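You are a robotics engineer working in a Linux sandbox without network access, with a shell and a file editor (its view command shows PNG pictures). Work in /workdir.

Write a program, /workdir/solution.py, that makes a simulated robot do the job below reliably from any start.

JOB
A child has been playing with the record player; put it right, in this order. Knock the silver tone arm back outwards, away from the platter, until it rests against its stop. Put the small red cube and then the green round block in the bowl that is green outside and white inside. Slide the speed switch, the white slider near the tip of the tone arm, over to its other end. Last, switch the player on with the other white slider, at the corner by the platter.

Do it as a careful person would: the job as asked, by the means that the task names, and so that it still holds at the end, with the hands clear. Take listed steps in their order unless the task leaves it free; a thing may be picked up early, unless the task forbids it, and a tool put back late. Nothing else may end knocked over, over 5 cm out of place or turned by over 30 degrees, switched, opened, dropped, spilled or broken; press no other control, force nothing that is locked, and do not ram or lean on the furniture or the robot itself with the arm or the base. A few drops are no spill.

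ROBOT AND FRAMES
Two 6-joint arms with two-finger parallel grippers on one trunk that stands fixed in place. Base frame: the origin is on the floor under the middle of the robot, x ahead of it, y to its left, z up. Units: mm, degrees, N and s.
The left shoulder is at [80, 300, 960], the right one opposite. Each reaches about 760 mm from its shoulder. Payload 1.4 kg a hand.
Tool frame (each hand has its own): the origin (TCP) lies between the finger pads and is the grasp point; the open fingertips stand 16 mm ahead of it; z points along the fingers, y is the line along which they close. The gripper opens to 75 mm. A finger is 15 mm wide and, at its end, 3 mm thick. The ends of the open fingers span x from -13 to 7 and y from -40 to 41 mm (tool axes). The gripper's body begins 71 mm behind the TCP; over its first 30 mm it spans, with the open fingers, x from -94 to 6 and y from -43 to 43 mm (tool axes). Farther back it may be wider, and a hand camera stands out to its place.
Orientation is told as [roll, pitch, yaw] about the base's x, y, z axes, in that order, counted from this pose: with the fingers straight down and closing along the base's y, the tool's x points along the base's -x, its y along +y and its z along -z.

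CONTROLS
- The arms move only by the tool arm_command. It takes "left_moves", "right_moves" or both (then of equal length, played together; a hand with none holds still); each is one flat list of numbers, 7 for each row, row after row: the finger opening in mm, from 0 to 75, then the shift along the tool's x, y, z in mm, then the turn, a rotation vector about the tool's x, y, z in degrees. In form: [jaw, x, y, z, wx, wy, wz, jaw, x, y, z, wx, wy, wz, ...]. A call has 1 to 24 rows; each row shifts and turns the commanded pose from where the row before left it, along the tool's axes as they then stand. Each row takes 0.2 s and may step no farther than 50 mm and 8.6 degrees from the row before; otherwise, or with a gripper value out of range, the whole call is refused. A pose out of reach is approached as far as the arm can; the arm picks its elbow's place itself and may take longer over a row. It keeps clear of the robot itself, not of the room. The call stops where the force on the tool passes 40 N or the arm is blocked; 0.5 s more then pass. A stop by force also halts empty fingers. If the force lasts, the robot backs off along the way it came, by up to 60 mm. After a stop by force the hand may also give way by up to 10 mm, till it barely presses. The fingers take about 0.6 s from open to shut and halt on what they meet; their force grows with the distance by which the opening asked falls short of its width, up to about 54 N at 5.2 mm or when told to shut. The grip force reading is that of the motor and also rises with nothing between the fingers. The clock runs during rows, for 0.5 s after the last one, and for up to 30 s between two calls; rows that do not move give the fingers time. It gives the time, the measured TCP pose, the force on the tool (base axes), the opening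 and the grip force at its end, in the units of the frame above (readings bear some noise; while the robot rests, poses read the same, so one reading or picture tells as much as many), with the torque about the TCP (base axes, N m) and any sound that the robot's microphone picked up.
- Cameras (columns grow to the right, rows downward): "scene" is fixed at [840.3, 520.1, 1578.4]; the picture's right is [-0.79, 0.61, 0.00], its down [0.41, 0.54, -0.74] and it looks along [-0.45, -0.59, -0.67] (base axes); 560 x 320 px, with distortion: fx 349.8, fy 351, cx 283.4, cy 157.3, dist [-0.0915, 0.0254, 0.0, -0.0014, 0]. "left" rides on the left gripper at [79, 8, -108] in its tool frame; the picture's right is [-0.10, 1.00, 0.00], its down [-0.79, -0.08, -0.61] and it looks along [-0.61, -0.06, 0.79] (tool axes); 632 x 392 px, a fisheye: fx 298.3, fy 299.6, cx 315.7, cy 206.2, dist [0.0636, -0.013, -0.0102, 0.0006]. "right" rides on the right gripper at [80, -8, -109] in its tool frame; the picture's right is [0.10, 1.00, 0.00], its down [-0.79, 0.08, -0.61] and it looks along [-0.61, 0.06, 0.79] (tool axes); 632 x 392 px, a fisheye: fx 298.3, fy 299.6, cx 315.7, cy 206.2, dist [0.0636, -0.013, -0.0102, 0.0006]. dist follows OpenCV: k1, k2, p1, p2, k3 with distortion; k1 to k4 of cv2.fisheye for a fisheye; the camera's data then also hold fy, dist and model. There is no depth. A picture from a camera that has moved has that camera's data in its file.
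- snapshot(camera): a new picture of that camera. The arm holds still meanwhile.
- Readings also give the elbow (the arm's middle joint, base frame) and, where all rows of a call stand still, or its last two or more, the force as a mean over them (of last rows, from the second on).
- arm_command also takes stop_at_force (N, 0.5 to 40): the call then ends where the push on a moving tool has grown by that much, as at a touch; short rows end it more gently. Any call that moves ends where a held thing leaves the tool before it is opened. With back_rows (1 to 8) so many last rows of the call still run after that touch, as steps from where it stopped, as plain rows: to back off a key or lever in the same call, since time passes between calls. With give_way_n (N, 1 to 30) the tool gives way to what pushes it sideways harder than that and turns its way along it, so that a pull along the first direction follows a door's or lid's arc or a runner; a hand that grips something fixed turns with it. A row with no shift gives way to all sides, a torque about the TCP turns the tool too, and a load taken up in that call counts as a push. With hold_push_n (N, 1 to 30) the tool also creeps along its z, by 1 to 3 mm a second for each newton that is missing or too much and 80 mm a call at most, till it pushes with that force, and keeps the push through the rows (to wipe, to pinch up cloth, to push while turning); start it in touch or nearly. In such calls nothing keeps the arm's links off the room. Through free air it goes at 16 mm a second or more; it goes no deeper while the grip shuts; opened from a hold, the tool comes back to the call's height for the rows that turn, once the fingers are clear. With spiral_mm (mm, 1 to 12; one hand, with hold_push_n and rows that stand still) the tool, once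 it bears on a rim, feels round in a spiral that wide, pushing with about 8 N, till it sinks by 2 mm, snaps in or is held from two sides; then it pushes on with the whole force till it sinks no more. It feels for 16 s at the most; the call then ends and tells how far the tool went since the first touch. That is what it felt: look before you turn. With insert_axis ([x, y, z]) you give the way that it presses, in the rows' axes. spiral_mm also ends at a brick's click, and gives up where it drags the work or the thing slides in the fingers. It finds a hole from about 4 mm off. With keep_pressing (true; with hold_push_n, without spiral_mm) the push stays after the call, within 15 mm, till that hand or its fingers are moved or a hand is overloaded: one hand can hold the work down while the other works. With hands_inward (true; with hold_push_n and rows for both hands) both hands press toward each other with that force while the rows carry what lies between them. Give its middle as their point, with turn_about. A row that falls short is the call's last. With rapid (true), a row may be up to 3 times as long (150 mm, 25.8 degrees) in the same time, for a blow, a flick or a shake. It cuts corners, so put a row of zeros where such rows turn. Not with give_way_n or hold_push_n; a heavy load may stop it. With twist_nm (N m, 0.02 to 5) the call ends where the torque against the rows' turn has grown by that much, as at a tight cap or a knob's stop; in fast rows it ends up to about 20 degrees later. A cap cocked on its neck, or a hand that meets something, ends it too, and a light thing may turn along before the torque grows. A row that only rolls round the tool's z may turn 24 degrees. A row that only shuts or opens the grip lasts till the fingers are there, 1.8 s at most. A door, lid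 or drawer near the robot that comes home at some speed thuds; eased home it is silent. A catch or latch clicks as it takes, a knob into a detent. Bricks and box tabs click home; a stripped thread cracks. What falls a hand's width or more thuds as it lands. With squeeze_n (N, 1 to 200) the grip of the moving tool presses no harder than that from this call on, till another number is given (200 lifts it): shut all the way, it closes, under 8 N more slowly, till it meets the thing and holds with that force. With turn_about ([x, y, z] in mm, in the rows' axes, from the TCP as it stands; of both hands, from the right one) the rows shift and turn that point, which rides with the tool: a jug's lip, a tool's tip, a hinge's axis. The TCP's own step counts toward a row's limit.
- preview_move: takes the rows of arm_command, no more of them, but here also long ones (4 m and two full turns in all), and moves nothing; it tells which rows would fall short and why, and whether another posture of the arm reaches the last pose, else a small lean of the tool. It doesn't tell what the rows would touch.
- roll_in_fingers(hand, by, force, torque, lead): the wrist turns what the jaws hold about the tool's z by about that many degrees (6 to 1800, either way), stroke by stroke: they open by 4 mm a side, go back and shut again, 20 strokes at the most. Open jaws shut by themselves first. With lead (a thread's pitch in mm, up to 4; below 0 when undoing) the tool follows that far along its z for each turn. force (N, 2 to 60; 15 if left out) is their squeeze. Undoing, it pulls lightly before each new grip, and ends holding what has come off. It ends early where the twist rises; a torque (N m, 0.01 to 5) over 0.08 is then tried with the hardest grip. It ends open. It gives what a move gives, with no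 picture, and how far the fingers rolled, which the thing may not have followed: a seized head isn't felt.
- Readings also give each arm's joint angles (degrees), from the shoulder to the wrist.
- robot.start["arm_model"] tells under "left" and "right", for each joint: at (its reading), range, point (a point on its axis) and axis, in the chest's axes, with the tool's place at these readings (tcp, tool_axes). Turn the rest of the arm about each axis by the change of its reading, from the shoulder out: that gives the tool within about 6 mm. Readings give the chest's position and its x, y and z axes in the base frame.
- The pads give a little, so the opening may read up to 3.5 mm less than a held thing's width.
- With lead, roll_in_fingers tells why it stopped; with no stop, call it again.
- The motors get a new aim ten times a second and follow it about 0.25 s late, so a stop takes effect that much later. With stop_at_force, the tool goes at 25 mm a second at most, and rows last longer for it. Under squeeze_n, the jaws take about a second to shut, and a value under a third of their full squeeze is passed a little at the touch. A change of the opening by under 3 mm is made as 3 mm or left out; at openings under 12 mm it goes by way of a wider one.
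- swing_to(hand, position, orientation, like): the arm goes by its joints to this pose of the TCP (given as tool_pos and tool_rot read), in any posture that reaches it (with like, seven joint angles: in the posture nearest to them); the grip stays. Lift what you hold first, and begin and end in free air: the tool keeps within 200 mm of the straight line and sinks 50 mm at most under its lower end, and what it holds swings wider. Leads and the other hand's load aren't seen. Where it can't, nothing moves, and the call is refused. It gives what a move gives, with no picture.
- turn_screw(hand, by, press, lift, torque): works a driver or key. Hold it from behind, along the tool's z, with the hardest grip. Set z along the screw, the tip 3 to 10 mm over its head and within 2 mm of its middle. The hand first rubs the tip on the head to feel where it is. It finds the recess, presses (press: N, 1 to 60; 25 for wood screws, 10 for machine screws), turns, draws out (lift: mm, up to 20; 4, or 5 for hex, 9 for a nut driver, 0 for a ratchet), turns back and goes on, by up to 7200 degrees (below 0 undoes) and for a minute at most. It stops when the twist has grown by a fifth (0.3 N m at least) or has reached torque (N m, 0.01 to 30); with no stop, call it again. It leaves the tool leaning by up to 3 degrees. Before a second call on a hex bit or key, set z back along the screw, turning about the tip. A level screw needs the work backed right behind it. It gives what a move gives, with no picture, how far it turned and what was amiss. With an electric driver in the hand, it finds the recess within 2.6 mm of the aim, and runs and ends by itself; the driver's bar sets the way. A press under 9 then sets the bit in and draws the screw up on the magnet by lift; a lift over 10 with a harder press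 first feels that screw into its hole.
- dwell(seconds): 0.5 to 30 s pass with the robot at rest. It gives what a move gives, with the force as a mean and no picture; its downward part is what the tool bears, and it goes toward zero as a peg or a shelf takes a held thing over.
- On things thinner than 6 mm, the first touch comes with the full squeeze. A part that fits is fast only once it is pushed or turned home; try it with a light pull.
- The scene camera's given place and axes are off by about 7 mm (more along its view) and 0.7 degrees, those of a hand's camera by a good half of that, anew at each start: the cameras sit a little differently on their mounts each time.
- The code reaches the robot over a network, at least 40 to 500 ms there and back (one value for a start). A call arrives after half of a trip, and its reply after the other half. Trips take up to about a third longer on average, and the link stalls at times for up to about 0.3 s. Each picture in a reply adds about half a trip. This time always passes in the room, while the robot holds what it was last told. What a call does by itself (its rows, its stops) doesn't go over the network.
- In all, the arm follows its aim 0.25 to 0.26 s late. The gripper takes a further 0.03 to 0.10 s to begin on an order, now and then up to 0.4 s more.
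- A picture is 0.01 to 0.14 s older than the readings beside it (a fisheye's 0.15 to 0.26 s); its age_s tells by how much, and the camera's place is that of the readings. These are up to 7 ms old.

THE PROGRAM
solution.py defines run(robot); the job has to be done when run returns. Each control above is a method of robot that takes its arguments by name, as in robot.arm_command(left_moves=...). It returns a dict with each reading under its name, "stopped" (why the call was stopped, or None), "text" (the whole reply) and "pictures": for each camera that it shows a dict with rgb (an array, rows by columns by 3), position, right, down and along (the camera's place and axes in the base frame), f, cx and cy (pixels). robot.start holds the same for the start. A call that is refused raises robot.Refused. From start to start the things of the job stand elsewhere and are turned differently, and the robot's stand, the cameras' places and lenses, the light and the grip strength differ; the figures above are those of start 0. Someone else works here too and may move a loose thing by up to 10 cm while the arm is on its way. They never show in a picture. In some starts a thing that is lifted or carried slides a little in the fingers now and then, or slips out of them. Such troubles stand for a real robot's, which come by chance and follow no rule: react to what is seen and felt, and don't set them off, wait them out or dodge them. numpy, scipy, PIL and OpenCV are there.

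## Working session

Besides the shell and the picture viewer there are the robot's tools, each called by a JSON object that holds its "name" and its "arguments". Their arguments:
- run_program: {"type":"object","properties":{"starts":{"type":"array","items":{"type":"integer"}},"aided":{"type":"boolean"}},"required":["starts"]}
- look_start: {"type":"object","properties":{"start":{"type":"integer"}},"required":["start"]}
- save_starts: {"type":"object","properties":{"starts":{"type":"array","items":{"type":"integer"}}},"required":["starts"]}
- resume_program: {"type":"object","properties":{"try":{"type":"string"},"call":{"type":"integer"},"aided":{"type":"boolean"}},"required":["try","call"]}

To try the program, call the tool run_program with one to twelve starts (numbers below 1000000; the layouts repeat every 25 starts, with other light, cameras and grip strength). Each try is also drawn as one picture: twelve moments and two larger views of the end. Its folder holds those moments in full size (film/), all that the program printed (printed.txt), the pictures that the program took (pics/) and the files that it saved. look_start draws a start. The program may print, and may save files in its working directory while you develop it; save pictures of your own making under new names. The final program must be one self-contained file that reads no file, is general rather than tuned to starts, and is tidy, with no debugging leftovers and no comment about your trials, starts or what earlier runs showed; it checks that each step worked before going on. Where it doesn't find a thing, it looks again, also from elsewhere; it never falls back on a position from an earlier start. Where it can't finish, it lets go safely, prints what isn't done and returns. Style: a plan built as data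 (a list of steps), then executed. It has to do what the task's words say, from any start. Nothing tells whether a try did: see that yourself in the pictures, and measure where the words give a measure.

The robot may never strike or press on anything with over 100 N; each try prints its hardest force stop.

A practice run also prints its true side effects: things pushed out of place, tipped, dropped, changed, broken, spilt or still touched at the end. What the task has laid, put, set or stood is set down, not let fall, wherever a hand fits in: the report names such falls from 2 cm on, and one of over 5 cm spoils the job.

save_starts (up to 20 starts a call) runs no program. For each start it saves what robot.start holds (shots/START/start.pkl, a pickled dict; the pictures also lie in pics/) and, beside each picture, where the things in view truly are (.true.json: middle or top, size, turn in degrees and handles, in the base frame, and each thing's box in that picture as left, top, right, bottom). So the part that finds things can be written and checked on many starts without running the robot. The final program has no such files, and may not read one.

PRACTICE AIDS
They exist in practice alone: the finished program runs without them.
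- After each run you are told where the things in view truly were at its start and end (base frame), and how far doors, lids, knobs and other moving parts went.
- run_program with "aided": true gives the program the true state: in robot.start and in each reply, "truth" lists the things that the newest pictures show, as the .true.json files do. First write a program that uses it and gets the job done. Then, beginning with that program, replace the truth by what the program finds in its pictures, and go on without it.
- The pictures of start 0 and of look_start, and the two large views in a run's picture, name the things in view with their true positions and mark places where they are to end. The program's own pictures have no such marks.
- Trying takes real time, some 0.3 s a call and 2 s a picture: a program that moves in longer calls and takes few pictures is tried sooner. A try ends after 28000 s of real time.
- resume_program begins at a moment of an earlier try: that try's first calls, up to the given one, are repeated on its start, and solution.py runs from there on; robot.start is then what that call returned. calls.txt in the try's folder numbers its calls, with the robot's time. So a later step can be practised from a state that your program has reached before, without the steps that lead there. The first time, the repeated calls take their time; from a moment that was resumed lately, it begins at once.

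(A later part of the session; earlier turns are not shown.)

```bash
cd /workdir && cat src/10_model.py src/30_hand.py
```

```text
"""Put the record player right: tone arm, two blocks, speed switch, power switch.

The scene camera finds the player roughly. After that each picture of a hand
camera is fitted to a model of the player, which tells where the hand truly is
and where the loose things stand. The steps of the job are listed in PLAN.

Units are mm, degrees and N. Poses are 4x4 matrices, singly or stacked. Unless
told otherwise they are in the player's frame: the origin is on the platter's
axis at its lower face, x points to the player's back, y to the left, z up.
"""
from collections import Counter
from dataclasses import dataclass, field, replace
from functools import partial
from itertools import product
from typing import Callable, NamedTuple

import cv2
import numpy as np
from numpy.linalg import inv
from scipy.spatial.transform import Rotation, Slerp


class Trouble(Exception):
    """Something did not go as planned; the step may be tried again."""


class Missing(Trouble):
    """A thing is nowhere to be seen, so that trying again is of no use."""


# ------------------------------------------------------------------ geometry

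X, Y, Z = np.eye(3)


def norm(vectors):
    return np.linalg.norm(vectors, axis=-1)


def unit(vectors):
    return vectors / (norm(vectors)[..., None] + 1e-12)


def dot(first, second):
    return np.sum(first * second, axis=-1)


def compass(angle):
    """Level unit vectors at the given bearings."""
    angle = np.radians(angle)
    return np.stack([np.cos(angle), np.sin(angle), 0 * angle], axis=-1)


def bearing(vectors):
    return np.degrees(np.arctan2(vectors[..., 1], vectors[..., 0]))


def frame(position=(0, 0, 0), turn=(0, 0, 0)):
    """Poses from positions and rotation vectors."""
    position, turn = np.broadcast_arrays(position, np.radians(turn))
    shape = position.shape[:-1]
    rotation = Rotation.from_rotvec(turn.reshape(-1, 3).copy()).as_matrix()
    pose = np.zeros(shape + (4, 4))
    pose[..., :3, :3] = rotation.reshape(shape + (3, 3))
    pose[..., :3, 3] = position
    pose[..., 3, 3] = 1
    return pose


def about(axis, angle, position=(0, 0, 0)):
    return frame(position, np.multiply.outer(angle, axis))


def place(pose):
    return pose[..., :3, 3]


def turn_of(pose):
    """The rotation vectors of poses."""
    turn = Rotation.from_matrix(pose[..., :3, :3].reshape(-1, 3, 3)).as_rotvec()
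    return np.degrees(turn).reshape(pose.shape[:-2] + (3,))


def apply(pose, points):
    """Carry a list of points through each of the poses."""
    return points @ pose[..., :3, :3].swapaxes(-1, -2) + pose[..., None, :3, 3]


def grid(*axes):
    """All combinations of the values, as one flat array for each axis."""
    return [values.ravel() for values in np.meshgrid(*axes, indexing="ij")]


def rings(*sections, count=32):
    """Points on level circles round the z axis, each given as (radius, height)."""
    around = compass(np.arange(count) * 360 / count)
    return np.vstack([radius * around + height * Z for radius, height in sections])


def box_corners(size, centre=(0, 0, 0)):
    return np.array(list(product((-0.5, 0.5), repeat=3))) * size + centre


def glide(waypoints, stride):
    """Poses along the waypoints, a stride apart at most, easing in and out."""
    waypoints = np.array(waypoints)
    legs = inv(waypoints[:-1]) @ waypoints[1:]
    strides = np.maximum(norm(place(legs)) / stride, norm(turn_of(legs)) / 5)
    marks = np.r_[0, np.cumsum(strides + 1e-6)]
    count = int(marks[-1] * np.pi / 2) + 2
    at = marks[-1] * (1 - np.cos(np.linspace(0, np.pi, count + 1))) / 2
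    turns = Slerp(marks, Rotation.from_matrix(waypoints[:, :3, :3]))(at).as_rotvec()
    places = np.stack([np.interp(at, marks, axis) for axis in place(waypoints).T], axis=-1)
    return frame(places, np.degrees(turns))


# ----------------------------------------------------------------- the robot

ARM_BASES = {"left": (60, 300, 960), "right": (60, -300, 960)}  # base frame
SHOULDER, UPPER_ARM, FOREARM, WRIST_LINK = 20, 264, 252.3, 74.1
TCP_FROM_WRIST = np.array([44.2, 0, 166.2])
LONGEST_SPAN = 513  # from shoulder to wrist, with the elbow all but straight
JOINT_LIMITS = np.array([145, 115, 160, 100, 85, 115])
STIFFNESS = np.array([80, 80, 80, 10, 10, 10])  # N m per radian
FRICTION_LAG = np.array([0.24, 0.8, 0.38, 0.37, 0.24, 0.27])
WIDE_OPEN = 75

# The edge of the +y finger as the hand camera sees it, with y counted from its pad.
FINGER_EDGE = np.array([(-35.2, 0, -22), (-7, 0, 18.3), (5.1, 0, 17.2), (7.1, 1.7, 15.9),
                        (7.2, 6.4, -11.5), (7.4, 23.1, -51.4), (8.7, 21.8, -54.5)])
FINGERTIP = np.array([6, 0, 17])  # the lowest corner of a tilted finger


def forward_kinematics(joints):
    """Tool poses, counted from the arm's base, for joint angles."""
    q = np.moveaxis(joints, -1, 0)
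    return (about(Z, q[0]) @ about(Y, q[1], SHOULDER * X) @ about(Y, q[2], UPPER_ARM * Z)
            @ about(Y, q[3], FOREARM * Z) @ about(-X, q[4], WRIST_LINK * Z)
            @ about(Z, q[5]) @ frame(TCP_FROM_WRIST))


def inverse_kinematics(tool):
    """The joint angles that come nearest to tool poses, and the reach to spare there."""
    across, ahead = tool[..., :3, 0], tool[..., :3, 2]
    wrist = place(tool) - tool[..., :3, :3] @ TCP_FROM_WRIST
    outward = compass(bearing(wrist))
    sideways = np.cross(Z, outward)
    link = unit(ahead - dot(ahead, sideways)[..., None] * sideways)
    reach = wrist - WRIST_LINK * link - SHOULDER * outward
    span = np.clip(norm(reach), 100, LONGEST_SPAN)
    elbow = np.arccos((span**2 - UPPER_ARM**2 - FOREARM**2) / (2 * UPPER_ARM * FOREARM))
    shoulder = (np.arctan2(dot(reach, outward), reach[..., 2])
                - np.arcsin(FOREARM * np.sin(elbow) / span))
    bend = np.pi - np.arctan2(dot(link, outward), -link[..., 2]) - shoulder - elbow
    unrolled = np.cross(sideways, link)
    roll = np.arctan2(dot(np.cross(unrolled, across), ahead), dot(unrolled, across))
    joints = np.degrees(np.stack([np.radians(bearing(wrist)), shoulder, elbow, bend,
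                                  np.arcsin(dot(ahead, sideways)), roll], axis=-1))
    slack = np.min(JOINT_LIMITS - np.abs(joints), axis=-1)
    return (np.clip(joints, -JOINT_LIMITS, JOINT_LIMITS),
            np.minimum(LONGEST_SPAN - norm(reach), 3 * slack))


def pointing(position, heading, tilt):
    """Tool poses with the fingers tilted from straight down toward a heading."""
    return about(Z, heading, position) @ about(Y, 180 - np.asarray(tilt))


def raised(tool, rise):
    """Tool poses lifted and, above the deck, drawn back so that they stay within reach."""
    backward = unit(np.cross(Z, tool[..., :3, 1]))
    above = np.clip(tool[..., 2, 3:] + rise - 10, 0, rise)
    return frame(rise * Z + 0.55 * above * backward) @ tool


def both_fingers(points, opening):
    return [(points + opening / 2 * Y) * (1, side, 1) for side in (-1, 1)]


def finger_points(opening):
    """Points along the edges of each finger, in the tool's frame."""
    points = [(x, y, z) for z in (17, 10, 3, -4, -12, -22, -32, -43, -55)
              for x in (7, np.interp(z, (-55, 17), (-62, -7)))
              for y in (0, np.interp(z, (-52, -12, 17), (23, 6.5, 2)))]
    return both_fingers(np.array(points), opening)


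# Balls (x, y, z, radius) that cover the palm, the camera and its stalk, in the tool's frame.
WRIST_BALLS = np.array([(x, y, -64, 7) for x in (0, -35, -75) for y in (-45, -15, 15, 45)]
                       + [(x, 0, -112, 12) for x in (0, 20, 40, 60)]
                       + [(80, y, -108, 19) for y in (-8, 8)])


# ------------------------------------------------------------------- colours

def brightness(rgb):
    return rgb.max(axis=-1)


def whiteness(rgb):
    return rgb.min(axis=-1)


def is_grey(rgb):
    return whiteness(rgb) > 0.68 * brightness(rgb) - 7


def is_white(rgb):
    return whiteness(rgb) > np.maximum(0.6 * brightness(rgb), 60)


def is_wood(rgb):
    red, green, blue = np.moveaxis(rgb, -1, 0)
    return (blue < 0.72 * red) & (green > 0.42 * red) & (green < 0.95 * red)


def is_yellow(rgb):
    red, green, blue = np.moveaxis(rgb, -1, 0)
    return (green > 0.7 * red) & (red > 0.85 * green) & (blue < 0.55 * green - 10)


def is_red(rgb):
    return brightness(rgb[..., 1:]) < 0.45 * rgb[..., 0] - 8


def is_green(rgb):
    red, green, blue = np.moveaxis(rgb, -1, 0)
    return (red < 0.65 * green - 10) & (blue < 0.85 * green)


# ---------------------------------------------------------------- the things

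TABLE, DECK, MAT = -70, -3, 15  # heights of the surfaces that things stand on
PLATTER_RADIUS = 124.7
ARM_PIVOT = np.array([110, -200, 0])
TUBE_HEIGHT = 29.5
BOWL_RADIUS, BOWL_RIM, BOWL_DEPTH = 74.6, -1.5, 61


class Solid(NamedTuple):
    """A box or an upright drum, centred on its frame."""
    size: tuple
    round: bool = False

    @property
    def corners(self):
        radius, _, half = np.divide(self.size, 2)
        return rings((radius, -half), (radius, half), count=20) if self.round \
            else box_corners(self.size)

    @property
    def skin(self):
        """The corners, repeated at several levels from bottom to top."""
        return np.vstack([self.corners * (1, 1, level) for level in (1, 0.6, 0.2)])

    def distance(self, pose, points):
        local = np.abs((points - place(pose)) @ pose[:3, :3])
        if self.round:
            local[..., 0], local[..., 1] = norm(local[..., :2]), 0
        beyond = local - np.divide(self.size, 2)
        return norm(np.maximum(beyond, 0)) + np.minimum(beyond.max(axis=-1), 0)


class Block(NamedTuple):
    name: str
    solid: Solid
    has_colour: Callable


class Slider(NamedTuple):
    name: str
    ends: tuple  # the knob's y at either end of its slot

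    def toward(self, end):
        return np.sign(end - np.mean(self.ends))


CUBE = Block("red cube", Solid((29.2, 29.2, 30)), is_red)
ROUND_BLOCK = Block("green round block", Solid((30, 30, 60), True), is_green)
SPEED = Slider("speed switch", (-146, -130))
POWER = Slider("power switch", (140, 124))  # off, on
TONE_ARM, BOWL = "tone arm", "bowl"
CASE, CASE_POSE = Solid((340, 420, DECK - TABLE)), frame((0, -40, (DECK + TABLE) / 2))
KNOB = Solid((12.8, 9.6, 11))


def knob_place(y):
    return np.multiply.outer(y, Y) + (-140.3, 0, 4)


def tone_arm_frame(angle):
    """On the pivot, x along the tube and y toward the stop, which is at angle 0."""
    return about(Z, 180 - angle, ARM_PIVOT)


def surface_under(point):
    """The name and height of what a thing at this place stands on."""
    if norm(point[:2]) < PLATTER_RADIUS:
        return "platter", MAT
    if CASE.distance(CASE_POSE, np.r_[point[:2], DECK - 1]) < 0:
        return "deck", DECK
    return "table", TABLE


def bowl_floor(radius):
    """The height of the bowl's inside, counted from its rim."""
    return np.maximum(6 - np.sqrt(np.maximum(BOWL_RADIUS**2 - radius**2, 36)), -BOWL_DEPTH)


def bowl_distance(points):
    """How far points are from the bowl's wall, taken too thick for a finger to straddle."""
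    radius, height, half_wall = norm(points[..., :2]), points[..., 2], 5
    outward = np.hypot(radius, np.minimum(height, 0) - 6) - BOWL_RADIUS
    beside = np.abs(outward - half_wall) - half_wall
    return np.where(height > 0, np.hypot(np.maximum(beside, 0), height), beside)


@dataclass
class Scene:
    """What is known of the things that can move."""
    arm_angle: float = None
    bowl: np.ndarray = None  # the middle of its rim
    blocks: dict = field(default_factory=dict)  # Block: pose of its middle
    in_bowl: set = field(default_factory=set)
    lost: dict = field(default_factory=dict)  # Block: where it left the fingers
    knobs: dict = field(default_factory=dict)  # Slider: y of its knob

    def whereabouts(self, thing):
        """The best place to look for a thing; for one not yet seen, the player's middle."""
        if thing in self.blocks:
            return place(self.blocks[thing])
        if thing == BOWL and self.bowl is not None:
            return self.bowl
        if thing == TONE_ARM:
            return place(tone_arm_frame(15) @ frame(140 * X))
        if isinstance(thing, Slider):
            return knob_place(np.mean(thing.ends))
        return self.lost.get(thing, np.zeros(3))

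    def on_platter(self):
        return [block for block, pose in self.blocks.items()
                if surface_under(place(pose))[0] == "platter"]

    def turned(self, angle):
        """The scene as it would be after turning the platter."""
        riders = {block: about(Z, angle) @ self.blocks[block] for block in self.on_platter()}
        return replace(self, blocks={**self.blocks, **riders})

    def solids(self):
        yield "table", Solid((4000, 4000, 100)), frame((TABLE - 50) * Z)
        yield "deck", CASE, CASE_POSE
        yield "platter", Solid((250, 250, MAT), True), frame(MAT / 2 * Z)
        yield "spindle cap", Solid((37, 37, 10), True), frame(MAT * Z)
        yield "spindle cap", Solid((24, 24, 22), True), frame(MAT * Z)
        yield "arm rest", Solid((8, 8, 24), True), frame((-40, -200, 9))
        yield "arm base", Solid((70, 90, 50)), frame((120, -180, 20))
        if self.arm_angle is not None:
            arm = tone_arm_frame(self.arm_angle)
            yield TONE_ARM, Solid((190, 9, 9)), arm @ frame((95, 0, TUBE_HEIGHT))
            yield TONE_ARM, Solid((34, 14, 14)), arm @ frame((203, 0, 26))
            yield TONE_ARM, Solid((4, 24, 4)), arm @ frame((203, 17, 32))
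        for slider, y in self.knobs.items():
            yield slider, KNOB, frame(knob_place(y))
        for block, pose in self.blocks.items():
            yield block, block.solid, pose

    def distance(self, points, ignore=()):
        """How far each of the points is from the nearest thing."""
        gaps = [solid.distance(pose, points) for name, solid, pose in self.solids()
                if name not in ignore]
        if self.bowl is not None and BOWL not in ignore:
            gaps.append(bowl_distance(points - self.bowl))
        return np.min(gaps, axis=0)

    def room(self, tool, opening, touching=(), load=()):
        """The free space round a hand; its fingers and their load may touch some things."""
        front = np.vstack([*finger_points(opening), *load])
        back = self.distance(apply(tool, WRIST_BALLS[:, :3])) - WRIST_BALLS[:, 3]
        return np.minimum(self.distance(apply(tool, front), touching).min(axis=-1),
                          back.min(axis=-1))


# ------------------------------------------------------------------ one hand

# What lies between an arm's readings and the truth: the place of its base in the
# player's frame, an offset for each joint, and a shift of the tool.
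FIRST_DOUBT = spread(20, 20, 20, 1.5, 1, 0.01, 3, 3, 3, 3, 3, 3)
DRIFT_PER_METRE = spread(3, 3, 3, 0.3, 0.5, 0.001, 1.5, 1.5, 1.5, 1, 1, 1)
MOUNT_DOUBT = spread(3, 3, 3, 0.3, 0.3, 0.3)


class Hand:
    """One arm with its camera. It takes and gives true poses in the player's frame."""

    def __init__(self, robot, side):
        self.robot, self.side = robot, side
        self.base = frame(ARM_BASES[side])
        self._read(robot.start)
        heading = self.joints[0]
        self.home = pointing(380 * compass(heading) + 90 * Z, heading, 42)
        self.aim = self.reading  # the commanded pose, counted from the arm's base
        self.trim = np.zeros(3)  # learnt shift that makes the readings meet the aim
        self.opening = WIDE_OPEN
        self.parked = self.in_step = self.located = False
        self.errors, self.doubt = np.zeros(12), FIRST_DOUBT
        self.held = self.grip = None  # a block, and its pose in the tool's frame
        self.mount = inv(self.base @ self.reading) @ View(robot.start["pictures"][side]).pose

    def _read(self, reply):
        turn = Rotation.from_euler("xyz", reply[self.side + "_tool_rot"], degrees=True)
        tool = frame(reply[self.side + "_tool_pos"], np.degrees(turn.as_rotvec()))
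        self.reading = inv(self.base) @ tool @ about(Y, 180)
        self.joints = inverse_kinematics(self.reading)[0]
        self.width = reply[self.side + "_grip_width"]

    def set_player(self, player):
        """Start the error model from the player's rough pose in the base frame."""
        level = about(Z, bearing(player[:3, 0]), place(player))
        self.errors = np.r_[place(inv(level) @ self.base), -bearing(player[:3, 0]), np.zeros(8)]
        self.doubt, self.located = FIRST_DOUBT, False

    def true_pose(self, reading, errors=None):
        errors = self.errors if errors is None else errors
        joints = inverse_kinematics(reading)[0]
        return (frame(errors[..., :3]) @ forward_kinematics(joints + errors[..., 3:9])
                @ inv(forward_kinematics(joints)) @ reading @ frame(errors[..., 9:]))

    @property
    def pose(self):
        return self.true_pose(self.reading)

    def solve(self, poses):
        """The joint readings that go with true poses, and the reach to spare."""
        tool = frame(-self.errors[:3]) @ poses @ frame(-self.errors[9:])
        joints, spare = inverse_kinematics(tool)
        return joints - self.errors[3:9], spare

    def heading_to(self, points):
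        return bearing(points - self.errors[:3])

    def distance_to(self, points):
        return norm((points - self.errors[:3])[..., :2])

    def is_near(self, poses, shift, turn):
        step = inv(self.pose) @ poses
        return (norm(place(step)) < shift) & (norm(turn_of(step)) < turn)

    @property
    def load(self):
        """Points on the held block, in the tool's frame."""
        return [apply(self.grip, self.held.solid.skin)] if self.held else []

    @property
    def has_lost_hold(self):
        return self.held is not None and self.width < 15

    def picture(self):
        return View(self.robot.snapshot(camera=self.side)["pictures"][self.side])

    def calibrate_mount(self, view):
        """Find how the camera sits on the hand, from the outlines of the open fingers."""
        outlines = [Outline(edge, finger_edge, 30, convex=False)
                    for edge in both_fingers(FINGER_EDGE, self.width)]

        def to_camera(values):
            return frame(values[..., :3], values[..., 3:]) @ inv(self.mount)

        fit = fit_edges(view, outlines, to_camera, np.zeros(6), MOUNT_DOUBT, (20, 14, 8, 4, 3))
        if fit.share > 0.4:
            self.mount = inv(to_camera(fit.values))

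    def locate(self, view):
        """Learn from the player in a view where the hand truly is; search widely if need be."""
        def to_camera(errors):
            return inv(self.true_pose(self.reading, errors) @ self.mount)

        fit_player = partial(fit_edges, view, PLAYER_OUTLINES, to_camera, self.errors)
        fit = fit_player(self.doubt, (20, 12, 8, 4, 3))
        for lean in product((0, -6, 6), repeat=2):
            if not self.located or fit.share < (0.4 if any(lean) else 0.6):
                wide = fit_player(self.doubt + 4 * DRIFT_PER_METRE, (40, 30, 20, 14, 8, 6, 4, 3),
                                  begin=self.errors + np.r_[np.zeros(6), lean, np.zeros(4)])
                fit = wide if wide.count > 1.05 * fit.count else fit
        if fit.share > 0.3 and fit.count * fit.share > 20:
            self.errors, self.doubt, self.located = fit.values, fit.doubt, True

    def look(self):
        """Take a picture, with the hand itself masked and the camera's true pose."""
        view = self.picture()
        if not self.located:
            self.calibrate_mount(view)
        palm = box_corners((100, 110, 50), (-44, 0, -85))
        view.pose = self.mount
        for part in (*finger_points(self.width), palm):
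            view.free &= ~grown(view.cover(part), 2)
        if (self.pose @ self.mount)[2, 3] > 40:
            self.locate(view)
        view.pose = self.pose @ self.mount
        if self.held:
            self.check_grip(view)
        return view

    def check_grip(self, view):
        """Note how the held block has slid in the fingers, and mask it in the view."""
        pose, fit = fit_pose(view, [block_outline(self.held)], self.pose @ self.grip,
                             (1, 1, 8, 1, 1, 0.3), (40, 25, 12, 6, 3))
        if fit.share > 0.5:
            self.grip = inv(self.pose) @ pose
        view.free &= ~grown(view.cover(apply(self.pose, *self.load)), 3)

    def _send(self, aims, pause=2):
        """Command the aims one after the other, then stand still for some rows."""
        rows = []
        for aim in aims:
            step = inv(self.aim) @ aim
            parts = int(max(norm(place(step)) / 48, norm(turn_of(step)) / 8)) + 1
            for part in range(parts):
                shift = place(step) @ frame(turn=turn_of(step) * part / parts)[:3, :3]
                rows.append([self.opening, *shift / parts, *turn_of(step) / parts])
            self.doubt = self.doubt + DRIFT_PER_METRE * (norm(place(step)) + 2) / 1000
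            self.aim = aim
        rows += [[self.opening, 0, 0, 0, 0, 0, 0]] * pause
        for first in range(0, len(rows), 24):
            moves = np.ravel(rows[first:first + 24]).astype(float).tolist()
            reply = self.robot.arm_command(**{self.side + "_moves": moves})
            self._read(reply)
            if reply["stopped"] or "out of reach" in reply["text"]:
                self.aim, self.in_step = self.reading, False
                raise Trouble(f"the {self.side} arm stopped: {reply['stopped'] or 'out of reach'}")
        if self.has_lost_hold:
            raise Trouble(f"the {self.held.name} has slipped out of the fingers")

    @staticmethod
    def _give(joints, force):
        """How far the soft joints must be led ahead to exert a force (arm's axes)."""
        nudged = place(forward_kinematics(joints[..., None, :] + 0.01 * np.eye(7, 6, -1)))
        levers = (nudged[..., 1:, :] - nudged[..., :1, :]) / np.radians(0.01) / 1000
        return np.degrees(levers @ force / STIFFNESS)

    def move(self, *waypoints, stride=10, bear=0):
        """Go along the waypoints, leading the joints' friction and bearing down by some N."""
        self.parked = False
        joints = self.solve(glide([self.pose, *waypoints], stride))[0]
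        lead, aims = np.zeros(6), []
        for before, after in zip(joints, joints[1:]):
            lead = np.clip(lead + 4 * (after - before), -FRICTION_LAG, FRICTION_LAG)
            aims.append(after + lead + self._give(after, -bear * Z))
        self._send(self._within_reach(frame(self.trim) @ forward_kinematics(np.array(aims))))

    @staticmethod
    def _within_reach(aims):
        return forward_kinematics(inverse_kinematics(aims)[0])

    def settle(self, goal, rise=30):
        """Come down to a goal, and do so again while the readings miss it."""
        trim = self.trim
        for _ in range(3):
            self.move(raised(goal, rise), goal, stride=6)
            miss = place(forward_kinematics(self.solve(goal)[0])) - place(self.reading)
            self.trim = np.clip(self.trim + np.clip(0.5 * miss, -3, 3), -8, 8)
            if np.abs(miss).max() < 3:
                break
        if np.abs(miss).max() > 6:  # held up by something, which says nothing about the arm
            self.trim = trim

    def push_harder(self, track, direction, force):
        """Add some N to a push, while holding the tool on its line through a pose."""
        level = frame(direction * (direction @ (place(self.pose) - place(track)))) @ track
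        joints = self.solve(level)[0]
        push = force * direction @ about(Z, self.errors[3])[:3, :3]
        wanted = forward_kinematics(joints + self._give(joints, push))
        aim = frame(place(self.aim) + place(wanted) - place(self.reading),
                    turn_of(wanted @ inv(self.reading) @ self.aim))
        self._send(self._within_reach(glide([self.aim, aim], 8)[1:]))

    def relax(self):
        """Stop pressing on whatever the hand touches."""
        self._send(self._within_reach(glide([self.aim, frame(self.trim) @ self.reading], 20)[1:]))

    def set_jaws(self, opening):
        self.opening = opening
        self._send([], pause=3)

    def swing_home(self):
        """Go to the rest pose by an absolute command, which also makes the aim known."""
        tool = self.base @ self.home @ about(Y, 180)
        angles = Rotation.from_matrix(tool[:3, :3]).as_euler("xyz", degrees=True)
        self._read(self.robot.swing_to(hand=self.side, position=place(tool).tolist(),
                                       orientation=angles.tolist()))
        self.aim, self.parked, self.in_step = self.home, True, True
```

```bash
cd /workdir && cat src/40_plan.py
```

```text
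# ------------------------------------------------ choosing where a hand works

TILTS = np.arange(20, 73, 4)
FLAT = 60  # tilted beyond this, the camera hangs low and sees little of the work
HOVER, BOWL_HOVER = 45, 85  # heights over the work from which a hand takes its last look
SLIDER_OPENING = 32
RELAY_COST, STRETCH_COST, LAST_RESORT = 3, 15, 100
# Free places on the deck, where one hand can leave a block for the other.
RELAY_SPOTS = np.vstack([152 * compass(range(215, 256, 8)), 170 * compass([222, 230])])


class Option(NamedTuple):
    """One way for a hand to start on a piece of work, and how awkward that is."""
    cost: float = np.inf
    hand: Hand = None
    pose: np.ndarray = None
    opening: float = 0
    rise: float = HOVER
    path: tuple = ()  # poses to follow from there
    firm: bool = True  # whether a block set down there has something firm under it


def cheapest(options):
    return min(options, key=lambda option: option.cost, default=Option())


def tightness(margin, ample):
    """A cost that is nil for an ample margin, and infinite where there is none."""
    return np.where(margin > 0, 10 * np.maximum(1 - margin / ample, 0)**2, np.inf)


def tilt_of(tool):
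    return np.degrees(np.arccos(-tool[..., 2, 2]))


def rate(hand, scene, poses, opening, touching, load=(), rise=HOVER):
    """The cost of coming down to each pose, by reach, room and posture."""
    stations = np.array([raised(poses, rise * part) for part in (0, 0.2, 0.45, 0.7, 1)])
    joints, spare = hand.solve(stations)
    tilt = tilt_of(poses)
    cost = (tightness(spare.min(axis=0), 16) + (joints[0, :, 4] / 25)**2 + ((tilt - 30) / 25)**2
            + 1.5 * np.maximum(tilt - FLAT, 0) + 1.5 * ~hand.is_near(stations[-1], 14, 3))
    able = np.isfinite(cost)
    if able.any():
        room = scene.room(stations[:, able], opening, touching, load)
        margin = np.min(room.T - (1, 1, 2, 3, 5), axis=1)
        brushing = LAST_RESORT + 10 * tightness(margin + 10, 10)
        cost[able] += np.minimum(tightness(margin, 11), brushing)
    return cost


def choose(hand, scene, poses, opening, touching, extra, load=(), rise=HOVER):
    """The best of the poses, given an extra cost for each."""
    best = Option()
    for batch in np.array_split(np.argsort(extra), len(extra) // 200 + 1):
        if extra[batch[0]] < best.cost:
            cost = rate(hand, scene, poses[batch], opening, touching, load, rise) + extra[batch]
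            pose = poses[batch[cost.argmin()]]
            best = cheapest([best, Option(cost.min(), hand, pose, opening, rise)])
    return best


def fingertip_at(position, heading, tilt):
    return pointing(position, heading, tilt) @ frame(-FINGERTIP)


def plan_tone_arm_push(hand, scene):
    """Shut fingers on the platter's side of the tone arm, and their way to its stop."""
    def beside(angle, length, gap, heading, tilt):
        tips = np.stack(np.broadcast_arrays(length, -gap, 19.0), axis=-1)
        return fingertip_at(apply(tone_arm_frame(angle), tips), heading, tilt)

    angle = scene.arm_angle
    length, gap, heading, tilt = grid((140, 165, 192), (16, 22, 30, 40), range(-30, 41, 10), TILTS)
    extra = (gap / 30)**2 + ((heading + angle / 2) / 25)**2 + (192 - length) / 25
    poses = beside(angle, length, gap, heading, tilt)
    cost = rate(hand, scene, poses, 0, ["platter"]) + extra
    for part in (0.5, 1):
        cost += 0.5 * rate(hand, scene, beside(angle * (1 - part), length, 4, heading, tilt),
                           0, ["platter", TONE_ARM], rise=HOVER * part)
    best = cost.argmin()
    gaps = np.arange(40.0, -10, -1)
    ends = beside(0, length[best], gaps, heading[best], tilt[best])
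    touch = gaps[np.argmax(Scene(arm_angle=0).room(ends, 0) < 0.5)]
    path = [beside(angle * left, length[best], np.array([touch - 7 * (1 - left)]),
                   heading[best], tilt[best])[0] for left in (1, 0.5, 0)]
    return Option(cost[best], hand, poses[best], path=path)


def plan_platter_stroke(turn, skids, hand, scene):
    """A fingertip on the mat, and the arc along which it drags the platter round.

    It needs to stand fairly upright to get a purchase, and the more so after skidding.
    """
    radius, start, tilt = grid((110, 100, 88, 74, 58), range(0, 360, 8), range(20, 45, 3))
    cost, path = np.abs(105 - radius) / 16 + (np.maximum(tilt - 38 + 4 * skids, 0) / 4)**2, []
    for part in np.linspace(0, 1, 7):
        tips = radius[:, None] * compass(start + turn * part) + MAT * Z
        path.append(fingertip_at(tips, hand.heading_to(tips), tilt))
    cost = cost + sum(rate(hand, scene.turned(turn * index / 6), path[index], 0, ["platter"])
                      for index in (0, 3, 6))
    poses = np.array(path)[:, cost.argmin()]
    return Option(cost.min(), hand, poses[0], path=poses[1:])


def plan_slide(slider, end, hand, scene):
    """Open fingers astride a knob, and their way to the end of its slot."""
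    way = slider.toward(end)
    play = (SLIDER_OPENING - KNOB.size[1]) / 2
    heading, tilt = grid(range(-12, 13, 4), TILTS)

    def astride(y):
        return fingertip_at(np.array([knob_place(y)[0] - 1, y, DECK + 2]), heading, tilt)

    poses, ends = astride(scene.knobs[slider] + 2 * way), astride(end + (play + 2) * way)
    cost = (heading / 8)**2 + sum(rate(hand, scene, each, SLIDER_OPENING, ["deck", slider])
                                  for each in (poses, ends))
    best = cost.argmin()
    return Option(cost[best], hand, poses[best], SLIDER_OPENING, path=[ends[best]])


def plan_grasp(block, onward, hand, scene):
    """A grasp near a block's top; onward[hand] is the cost of going on from it at each tilt."""
    pose = scene.blocks[block]
    half = (apply(pose, block.solid.corners) - place(pose))[:, 2].max()
    natural = hand.heading_to(place(pose))
    if block.solid.round and abs(pose[2, 2]) > 0.7:
        sides = [(natural + np.arange(-50, 51, 10), np.zeros(11), block.solid.size[0])]
    else:
        skew = np.array([-14, -7, 0, 7, 14])
        axis = bearing(pose[:3, 1]) + 90
        sides = [(axis + 90 * quarter + skew, (skew / 10)**2, block.solid.size[2 * (quarter % 2)])
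                 for quarter in range(4) if compass(axis + 90 * quarter) @ compass(natural) > 0.3]
    options = []
    for (headings, misfit, width), (lift, play) in product(sides, ((0, 24), (6, 15))):
        heading, tilt = grid(headings, TILTS)
        middle = place(pose) + max(half - 14, 6 + lift) * Z - 3 * compass(heading)
        extra = np.add.outer(misfit, onward[hand]).ravel() + 2 * (width > 40) + lift / 3
        options.append(choose(hand, scene, pointing(middle, heading, tilt),
                              min(width + play, WIDE_OPEN),
                              [block, surface_under(place(pose))[0]], extra,
                              rise=HOVER + max(-15 - pose[2, 3], 0)))
    return cheapest(options)


def level_tilt(grip):
    """The tool's tilt at which the gripped block is as level as it was when taken."""
    tilts = np.arange(0, 80)
    return tilts[np.abs((pointing(Z, 0, tilts) @ grip)[:, 2, :3]).max(axis=1).argmax()]


def carrying_over(spots, heading, tilt, grip):
    """Tool poses that put the middle of the gripped block at the spots."""
    return pointing(spots, heading, tilt) @ frame(-place(grip))


def plan_bowl_drop(hand, scene):
    """The pose in which the gripped block just rests on the bottom of the bowl.

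    Where the hand cannot get that far, it is the lowest that keeps off the bowl's side.
    """
    block, grip, load = hand.held, hand.grip, hand.load[0]
    natural = hand.heading_to(scene.bowl)
    ahead, aside, swing, lean = grid(range(-42, 37, 6), range(-36, 37, 12), (-15, 0, 15),
                                     (-16, -8, *range(0, 33, 4)))
    offsets = np.outer(ahead, compass(natural)) + np.outer(aside, compass(natural + 90))
    poses = carrying_over(scene.bowl + offsets, natural + swing, level_tilt(grip) + lean, grip)
    points = apply(poses, load) - scene.bowl
    radii, heights = norm(points[..., :2]), points[..., 2]
    upward = poses[lean == 0][0, 2, :3]
    extra = (lean / (4 if np.ptp(load @ upward) > 50 else 8))**2
    if scene.in_bowl or block.solid.round:
        extra += (norm(offsets) / 9)**2
    else:  # rather the far side, so that the flat of the bowl is left to the tall block
        extra += np.minimum((norm(offsets - 24 * compass(natural)) / 7)**2, STRETCH_COST)
    best = Option()
    for gap in range(0, 37, 4):
        sink = np.min(heights - bowl_floor(radii + 5 * bool(gap)), axis=1) - gap
        fall = heights.min(axis=1) - sink + BOWL_DEPTH
        if gap:
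            toll, clear = STRETCH_COST + fall / 2 + (np.maximum(fall - 30, 0) / 2)**2, load
        else:
            toll, clear = np.where(fall < 15, 0, np.inf), load + 12 * upward
        if toll.min() < best.cost:
            option = choose(hand, scene, frame(np.outer(-sink, Z)) @ poses, hand.width + 18,
                            ["table"], extra + toll, [clear], BOWL_HOVER)
            best = cheapest([best, option._replace(firm=not gap)])
    return best


def plan_deck_drop(taker, hand, scene):
    """The pose in which the gripped block stands on the deck, where the taker can grasp it."""
    block, grip, load = hand.held, hand.grip, hand.load[0]
    spots, headings = range(len(RELAY_SPOTS)), range(-180, 180, 10)
    spot, heading, lean = grid(spots, headings, (-4, 0, 4, 8))
    poses = carrying_over(RELAY_SPOTS[spot], heading, level_tilt(grip) + lean, grip)
    poses[:, 2, 3] += DECK - apply(poses, load)[..., 2].min(axis=1)
    there, facing, tilt = grid(spots, headings, TILTS)
    grasps = pointing(RELAY_SPOTS[there] + poses[1, 2, 3] * Z - 3 * compass(facing), facing, tilt)
    taking = rate(taker, scene, grasps, 54, ["deck"]).reshape(len(spots), 4, 9, -1).min(axis=(1, 3))
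    if block.solid.round and abs((poses[1] @ grip)[2, 2]) > 0.7:
        taking[:] = taking.min(axis=1, keepdims=True)
    extra = taking[spot, heading // 10 % 9] + (lean / 2.5)**2
    return choose(hand, scene, poses, hand.width + 24, ["deck"], extra, [load])


def onward_costs(block, hands, taker, scene):
    """For each hand and tilt of a grasp, roughly the cost of getting the block to the bowl.

    The taker is the hand nearest to the bowl; it stretches for it if it has to.
    """
    def over(hand, spots):
        spots = spots.reshape(-1, 1, 3)
        return pointing(spots, hand.heading_to(spots), TILTS)

    def reaching(hand, spots, rise):
        return tightness(hand.solve(raised(over(hand, spots), rise))[1] - 4, 16)

    costs = {hand: reaching(hand, scene.bowl, BOWL_HOVER)[0] + (np.maximum(TILTS - 44, 0) / 6)**2
             for hand in hands}
    costs[taker] = np.minimum(costs[taker], STRETCH_COST + np.abs(TILTS - FLAT) / 4)
    spots = RELAY_SPOTS + (DECK + block.solid.size[2] - 10) * Z
    taking = np.min(reaching(taker, spots, HOVER) + costs[taker], axis=1, keepdims=True)
    for hand in set(hands) - {taker}:
        cramped = scene.room(over(hand, spots), 54, ["deck", block]) < 1
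        giving = reaching(hand, spots, HOVER) + STRETCH_COST * cramped
        costs[hand] = np.minimum(costs[hand], RELAY_COST + np.min(giving + taking, axis=0))
    return costs
```

```bash
cd /workdir && cat src/50_job.py
```

```text
# -------------------------------------------------------------------- the job

PLATTER_TURNS = sorted(range(-180, 180, 10), key=abs)
LONGEST_STROKE = 70
VIEWPOINTS = [(0, 0), (0, -30), (0, 30), (130, 0), (-130, 0), (-300, 0), (300, 0),
              (50, 15), (-50, -15)]  # how far aside of a spot to look, and with what swing
PUSH_STEP, STRONGEST_PUSH = 3, 30
AMPLE_ROOM = 20


class Job:
    """The hands, what they know of the scene, and the things that they can do."""

    def __init__(self, robot):
        self.robot = robot
        self.hands = [Hand(robot, side) for side in ARM_BASES]
        self.scene = Scene()
        self.player = None  # its pose in the base frame, as the scene camera has it
        self.fresh = set()  # the things seen since a hand last touched anything
        self.knob_goals = {POWER: POWER.ends[1]}
        self.shoves = Counter()
        self.skids = 0  # strokes that have failed to turn the platter

    # Looking

    def scene_view(self):
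        return View(self.robot.snapshot(camera="scene")["pictures"]["scene"])

    def get_bearings(self):
        """Find the player, and where each hand that can reach it truly is."""
        view = View(self.robot.start["pictures"]["scene"])
        self.player = rough = find_player(view)
        if rough is None:
            for hand in self.hands:
                hand.swing_home()
            view = self.scene_view()
            self.player = rough = find_player(view)
        for hand in self.hands:
            rough = find_player(hand.picture()) if rough is None else rough
        if rough is None:
            raise Trouble("the record player is not in sight")
        if self.player is not None:
            view.pose = inv(self.player) @ view.pose
            self.observe(view)
        for hand in self.hands:
            hand.set_player(rough)
        corners = apply(CASE_POSE, CASE.corners)
        self.hands = [hand for hand in self.hands if hand.distance_to(corners).min() < 660]
        for hand in self.hands:
            hand.swing_home()
        for hand in self.hands:
            self.look(hand)
            for swing in (0, -30, 30):
                if not hand.located:
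                    self.overlook(hand, np.zeros(3), swing)
            if not hand.located:
                raise Trouble(f"the {hand.side} camera does not make out the player")

    def observe(self, view):
        """Bring the scene up to date with a view, and return the things seen in it."""
        scene, seen = self.scene, set()
        if (bowl := find_bowl(view)) is not None:
            for block in scene.in_bowl:
                scene.blocks[block] = frame(bowl - scene.bowl) @ scene.blocks[block]
            scene.bowl = bowl
            seen.add(BOWL)
        for block in {CUBE, ROUND_BLOCK} - {hand.held for hand in self.hands}:
            if (found := find_block(view, block, scene)) is not None:
                scene.blocks[block], inside = found
                scene.in_bowl = scene.in_bowl | {block} if inside else scene.in_bowl - {block}
                seen.add(block)
        if (angle := find_tone_arm(view)) is not None:
            scene.arm_angle = angle
            seen.add(TONE_ARM)
        for slider in (SPEED, POWER):
            if (y := find_knob(view, slider)) is not None:
                scene.knobs[slider] = y
                self.knob_goals.setdefault(slider, max(slider.ends, key=lambda end: abs(end - y)))
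                seen.add(slider)
        return seen

    def look(self, hand):
        seen = self.observe(hand.look())
        self.fresh |= seen
        return seen

    def overlook(self, hand, spot, swing):
        """Look at a spot from as steeply above as the arm can reach."""
        heading = hand.heading_to(spot) + swing
        back = (215 - spot[2]) * np.tan(np.radians(TILTS + 13))
        cameras = (*spot[:2], 215) - np.outer(back, compass(heading))
        poses = pointing(cameras, heading, TILTS) @ frame(-place(hand.mount))
        self.travel(hand, poses[np.minimum(hand.solve(poses)[1], 5).argmax()], WIDE_OPEN)
        self.look(hand)

    def find(self, thing):
        """Make sure that a thing has just been seen, looking from one place after another."""
        for (aside, swing), rank in product(VIEWPOINTS, range(2)):
            spot = self.scene.whereabouts(thing) + aside * Y
            hands = [hand for hand in self.hands if hand.held] or sorted(
                self.hands, key=lambda hand: hand.distance_to(spot) + 150 * hand.parked)
            if thing not in self.fresh and rank < len(hands):
                self.overlook(hands[rank], spot, swing)
            if thing in self.fresh:
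                return
            if rank == 0 and self.player is not None:
                view = self.scene_view()
                view.pose = inv(self.player) @ view.pose
                self.observe(view)
        raise Missing(f"the {getattr(thing, 'name', thing)} is not in sight")

    # Moving about

    def travel(self, hand, goal, opening):
        """Take a hand to a pose by the lowest way that clears everything."""
        for other in self.hands:
            if other is not hand and hand.parked:
                self.park(other)
        if not hand.held:
            hand.opening = opening
        start, routes = hand.pose, []
        for rise in range(0, 161, 20):
            level = min(start[2, 3], goal[2, 3]) + rise
            route = [raised(end, max(level - end[2, 3], 0)) for end in (start, goal)] + [goal]
            poses = hand.true_pose(forward_kinematics(hand.solve(glide([start, *route], 8))[0]))
            room = np.min([self.scene.room(poses, width, load=hand.load)
                           for width in (hand.width, hand.opening)], axis=0)
            squeeze = np.maximum(AMPLE_ROOM - room[1:], 0)**2 @ norm(np.diff(place(poses), axis=0))
            routes.append((squeeze + rise, route))
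        hand.move(*min(routes, key=lambda entry: entry[0])[1], stride=18 if hand.held else 28)

    def park(self, hand):
        if not hand.parked:
            self.travel(hand, hand.true_pose(hand.home), WIDE_OPEN)
            hand.parked = True

    def best_way(self, planner, hands, turns=(0,), loyalty=0):
        """The cheapest option of any hand, and the turn of the platter that it needs first."""
        best, best_turn = Option(), 0
        for turn, hand in product(turns, hands):
            toll = 3 * bool(turn) + abs(turn) / 60 + loyalty * hand.parked
            if toll + 3 * bool(turn) < best.cost:
                option = planner(hand, self.scene.turned(turn))
                if option.cost + toll < best.cost:
                    best, best_turn = option._replace(cost=option.cost + toll), turn
        return best, best_turn

    def line_up(self, planner, subject=None, hands=None, turns=(0,)):
        """Hover over a piece of work and look, until the plan for it holds from there.

        With each look it takes more to make it change hands or shift once again.
        """
        looker, looks = None, 0
        for _ in range(14):
            option, turn = self.best_way(planner, hands or self.hands, turns, 2 * looks)
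            if option.hand is None:
                raise Trouble("no hand can get there")
            hover = raised(option.pose, option.rise)
            if turn:
                self.turn_platter(turn / np.ceil(abs(turn) / LONGEST_STROKE))
                looker, looks = None, 0
            elif looker is option.hand and looker.is_near(hover, 14 + 2 * looks, 9 + 2 * looks):
                self.fresh.clear()
                return option
            else:
                looker, looks = option.hand, looks + 1
                self.travel(looker, raised(hover, 40 * looker.parked), option.opening)
                if subject not in self.look(looker) | {None}:
                    before = self.scene.whereabouts(subject)
                    self.fresh.discard(subject)
                    self.find(subject)
                    stayed = norm(self.scene.whereabouts(subject) - before) < 6
                    looker, subject = None, None if stayed else subject
        raise Trouble("the hand could not be lined up with its work")

    # Working

    def turn_platter(self, turn):
        """Drag the platter round with a fingertip, to bring a block within reach."""
        for turn in (turn, turn / 2, turn / 4):
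            planner = partial(plan_platter_stroke, turn, self.skids)
            if self.best_way(planner, self.hands)[0].cost < LAST_RESORT:
                break
        option = self.line_up(planner)
        hand, force = option.hand, min(3 + 2 * self.skids, 11)
        hand.settle(raised(option.pose, 5))
        hand.move(option.pose, bear=force)
        hand.move(*option.path, stride=7, bear=force)
        hand.relax()
        hand.move(raised(hand.pose, HOVER))
        self.scene = self.scene.turned(turn)
        due = {block: bearing(self.scene.whereabouts(block)) for block in self.scene.on_platter()}
        self.look(hand)
        for block, angle in due.items():
            self.find(block)
            lag = (angle - bearing(self.scene.whereabouts(block)) + 180) % 360 - 180
            self.skids += (lag / turn > 0.5) / len(due)

    def shove(self, thing, option, direction):
        """Push a thing along the option's path, harder and harder until the hand gets there.

        A last push seats it against its stop; each new try adds another such push.
        """
        hand, end = option.hand, option.path[-1]
        self.shoves[thing] += 1
        seatings = self.shoves[thing]
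        near = 6 + 0.08 * norm(place(end - option.pose))
        hand.settle(option.pose)
        hand.move(*option.path, stride=5)
        for _ in range(STRONGEST_PUSH // PUSH_STEP):
            seatings -= direction @ place(end - hand.pose) < near
            hand.push_harder(end, direction, PUSH_STEP)
            if not seatings:
                break
        hand.relax()
        clear = frame(-5 * direction) @ hand.pose
        hand.move(clear, raised(clear, HOVER))

    def rest_tone_arm(self, tone_arm):
        self.shove(tone_arm, self.line_up(plan_tone_arm_push, turns=PLATTER_TURNS[::3]), -Y)

    def tone_arm_rests(self, _):
        return self.scene.arm_angle < 1.6

    def slide(self, slider):
        end = self.knob_goals[slider]
        option = self.line_up(partial(plan_slide, slider, end))
        self.shove(slider, option, slider.toward(end) * Y)

    def is_slid(self, slider):
        end = self.knob_goals[slider]
        return (end - self.scene.knobs[slider]) * slider.toward(end) < 1.6

    def nearest_to_bowl(self):
        return min(self.hands, key=lambda hand: hand.distance_to(self.scene.bowl))

    def pick_up(self, block, hands):
        """Grasp and lift a block with that one of the hands which is best placed for it."""
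        onward = onward_costs(block, self.hands, self.nearest_to_bowl(), self.scene)
        option = self.line_up(partial(plan_grasp, block, onward), block, hands, PLATTER_TURNS)
        hand, pose = option.hand, self.scene.blocks[block]
        hand.opening = option.opening
        hand.settle(option.pose, 35)
        hand.set_jaws(0)
        if min(abs(hand.width + 1 - size) for size in block.solid.size) > 5:
            hand.set_jaws(option.opening)
            hand.move(raised(hand.pose, HOVER))
            raise Trouble(f"the fingers did not get a good hold of the {block.name}")
        skew = (bearing(hand.pose[:3, 1]) - bearing(pose[:3, 1]) + 45) % 90 - 45
        hand.grip = inv(hand.pose) @ about(Z, skew, place(pose)) @ frame(-place(pose)) @ pose
        hand.grip[1, 3] = 0  # the closing fingers have squared and centred it
        hand.held = block
        del self.scene.blocks[block]
        hand.move(raised(hand.pose, 30))
        return hand

    def set_down(self, option):
        """Lower the held block until it is borne, let go and draw back."""
        hand = option.hand
        hand.settle(frame(10 * Z) @ option.pose, 0.6 * option.rise)
        for depth in (4, 7, 10, 13, 16) if option.firm else (0,):
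            goal = frame(-depth * Z) @ option.pose
            hand.move(goal, stride=4)
            if hand.pose[2, 3] - goal[2, 3] > 3:
                break
        hand.relax()
        if hand.pose[2, 3] - option.pose[2, 3] > 18:
            hand.move(raised(option.pose, option.rise))
            raise Trouble(f"something is in the way of the {hand.held.name}")
        self.scene.blocks[hand.held], hand.held = hand.pose @ hand.grip, None
        hand.set_jaws(min(option.opening, WIDE_OPEN))
        hand.move(raised(hand.pose, option.rise))

    def put_in_bowl(self, block):
        """Take a block to the bowl, by way of the deck if it takes both hands to reach."""
        if self.scene.bowl is None:
            self.find(BOWL)
        holders = [hand for hand in self.hands if hand.held]
        hand = holders[0] if holders else self.pick_up(block, self.hands)
        taker = self.nearest_to_bowl()
        plan_relay = partial(plan_deck_drop, taker)
        detour = plan_relay(hand, self.scene).cost + (LAST_RESORT if taker is hand else 20)
        if detour < plan_bowl_drop(hand, self.scene).cost:
            self.set_down(self.line_up(plan_relay, hands=[hand]))
            hand = self.pick_up(block, [taker])
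        self.set_down(self.line_up(plan_bowl_drop, BOWL, [hand]))

    def is_in_bowl(self, block):
        return block in self.scene.in_bowl

    # Getting out of trouble

    def recover(self):
        """Note what has left the fingers, and take a stopped arm up and home."""
        for hand in self.hands:
            if hand.has_lost_hold:
                self.scene.lost[hand.held], hand.held = place(hand.pose) * (1, 1, 0), None
            if not hand.in_step and hand.located:
                hand.move(raised(hand.pose, max(130 - hand.pose[2, 3], 10)))
                hand.swing_home()

    def withdraw(self):
        """Set down whatever is still held, and take the hands out of the way."""
        for hand in self.hands:
            if hand.held:
                self.set_down(self.line_up(partial(plan_deck_drop, hand), hands=[hand]))
            if hand.located:
                self.park(hand)

    def persist(self, action, tries):
        """Repeat an action until it returns without trouble and without False."""
        for _ in range(tries):
            try:
                self.recover()
                if action() is not False:
                    return True
            except (Trouble, self.robot.Refused) as trouble:
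                print(f"Trouble: {trouble}.")
                self.fresh.clear()
                if isinstance(trouble, Missing):
                    break
        return False

    def advance(self, step):
        """Look whether a step holds; if it does not, work on it and return False."""
        if not any(hand.held == step.thing for hand in self.hands):
            self.find(step.thing)
            if step.holds(self, step.thing):
                return True
        step.work(self, step.thing)
        return False


class Step(NamedTuple):
    text: str
    thing: object
    work: Callable
    holds: Callable
    tries: int


PLAN = [
    Step("knock the tone arm back to its stop", TONE_ARM, Job.rest_tone_arm, Job.tone_arm_rests, 5),
    Step("put the red cube in the bowl", CUBE, Job.put_in_bowl, Job.is_in_bowl, 9),
    Step("put the green round block in the bowl", ROUND_BLOCK, Job.put_in_bowl, Job.is_in_bowl, 9),
    Step("slide the speed switch to its other end", SPEED, Job.slide, Job.is_slid, 5),
    Step("switch the player on", POWER, Job.slide, Job.is_slid, 5),
]


def execute(job, plan):
    """Do the steps in order, going back to any that has come undone. Returns those left."""
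    for index, step in enumerate(plan):
        undone = [earlier for earlier in plan[:index] if not earlier.holds(job, earlier.thing)]
        for count, current in enumerate(undone + [step]):
            if not job.persist(partial(job.advance, current), current.tries):
                return undone[count:] + plan[index:]
            print(f"Done: {current.text}.")
    return []


def run(robot):
    job = Job(robot)
    left = execute(job, PLAN) if job.persist(job.get_bearings, 2) else PLAN
    job.persist(job.withdraw, 3)
    for step in left:
        print(f"Not done: {step.text}.")
```

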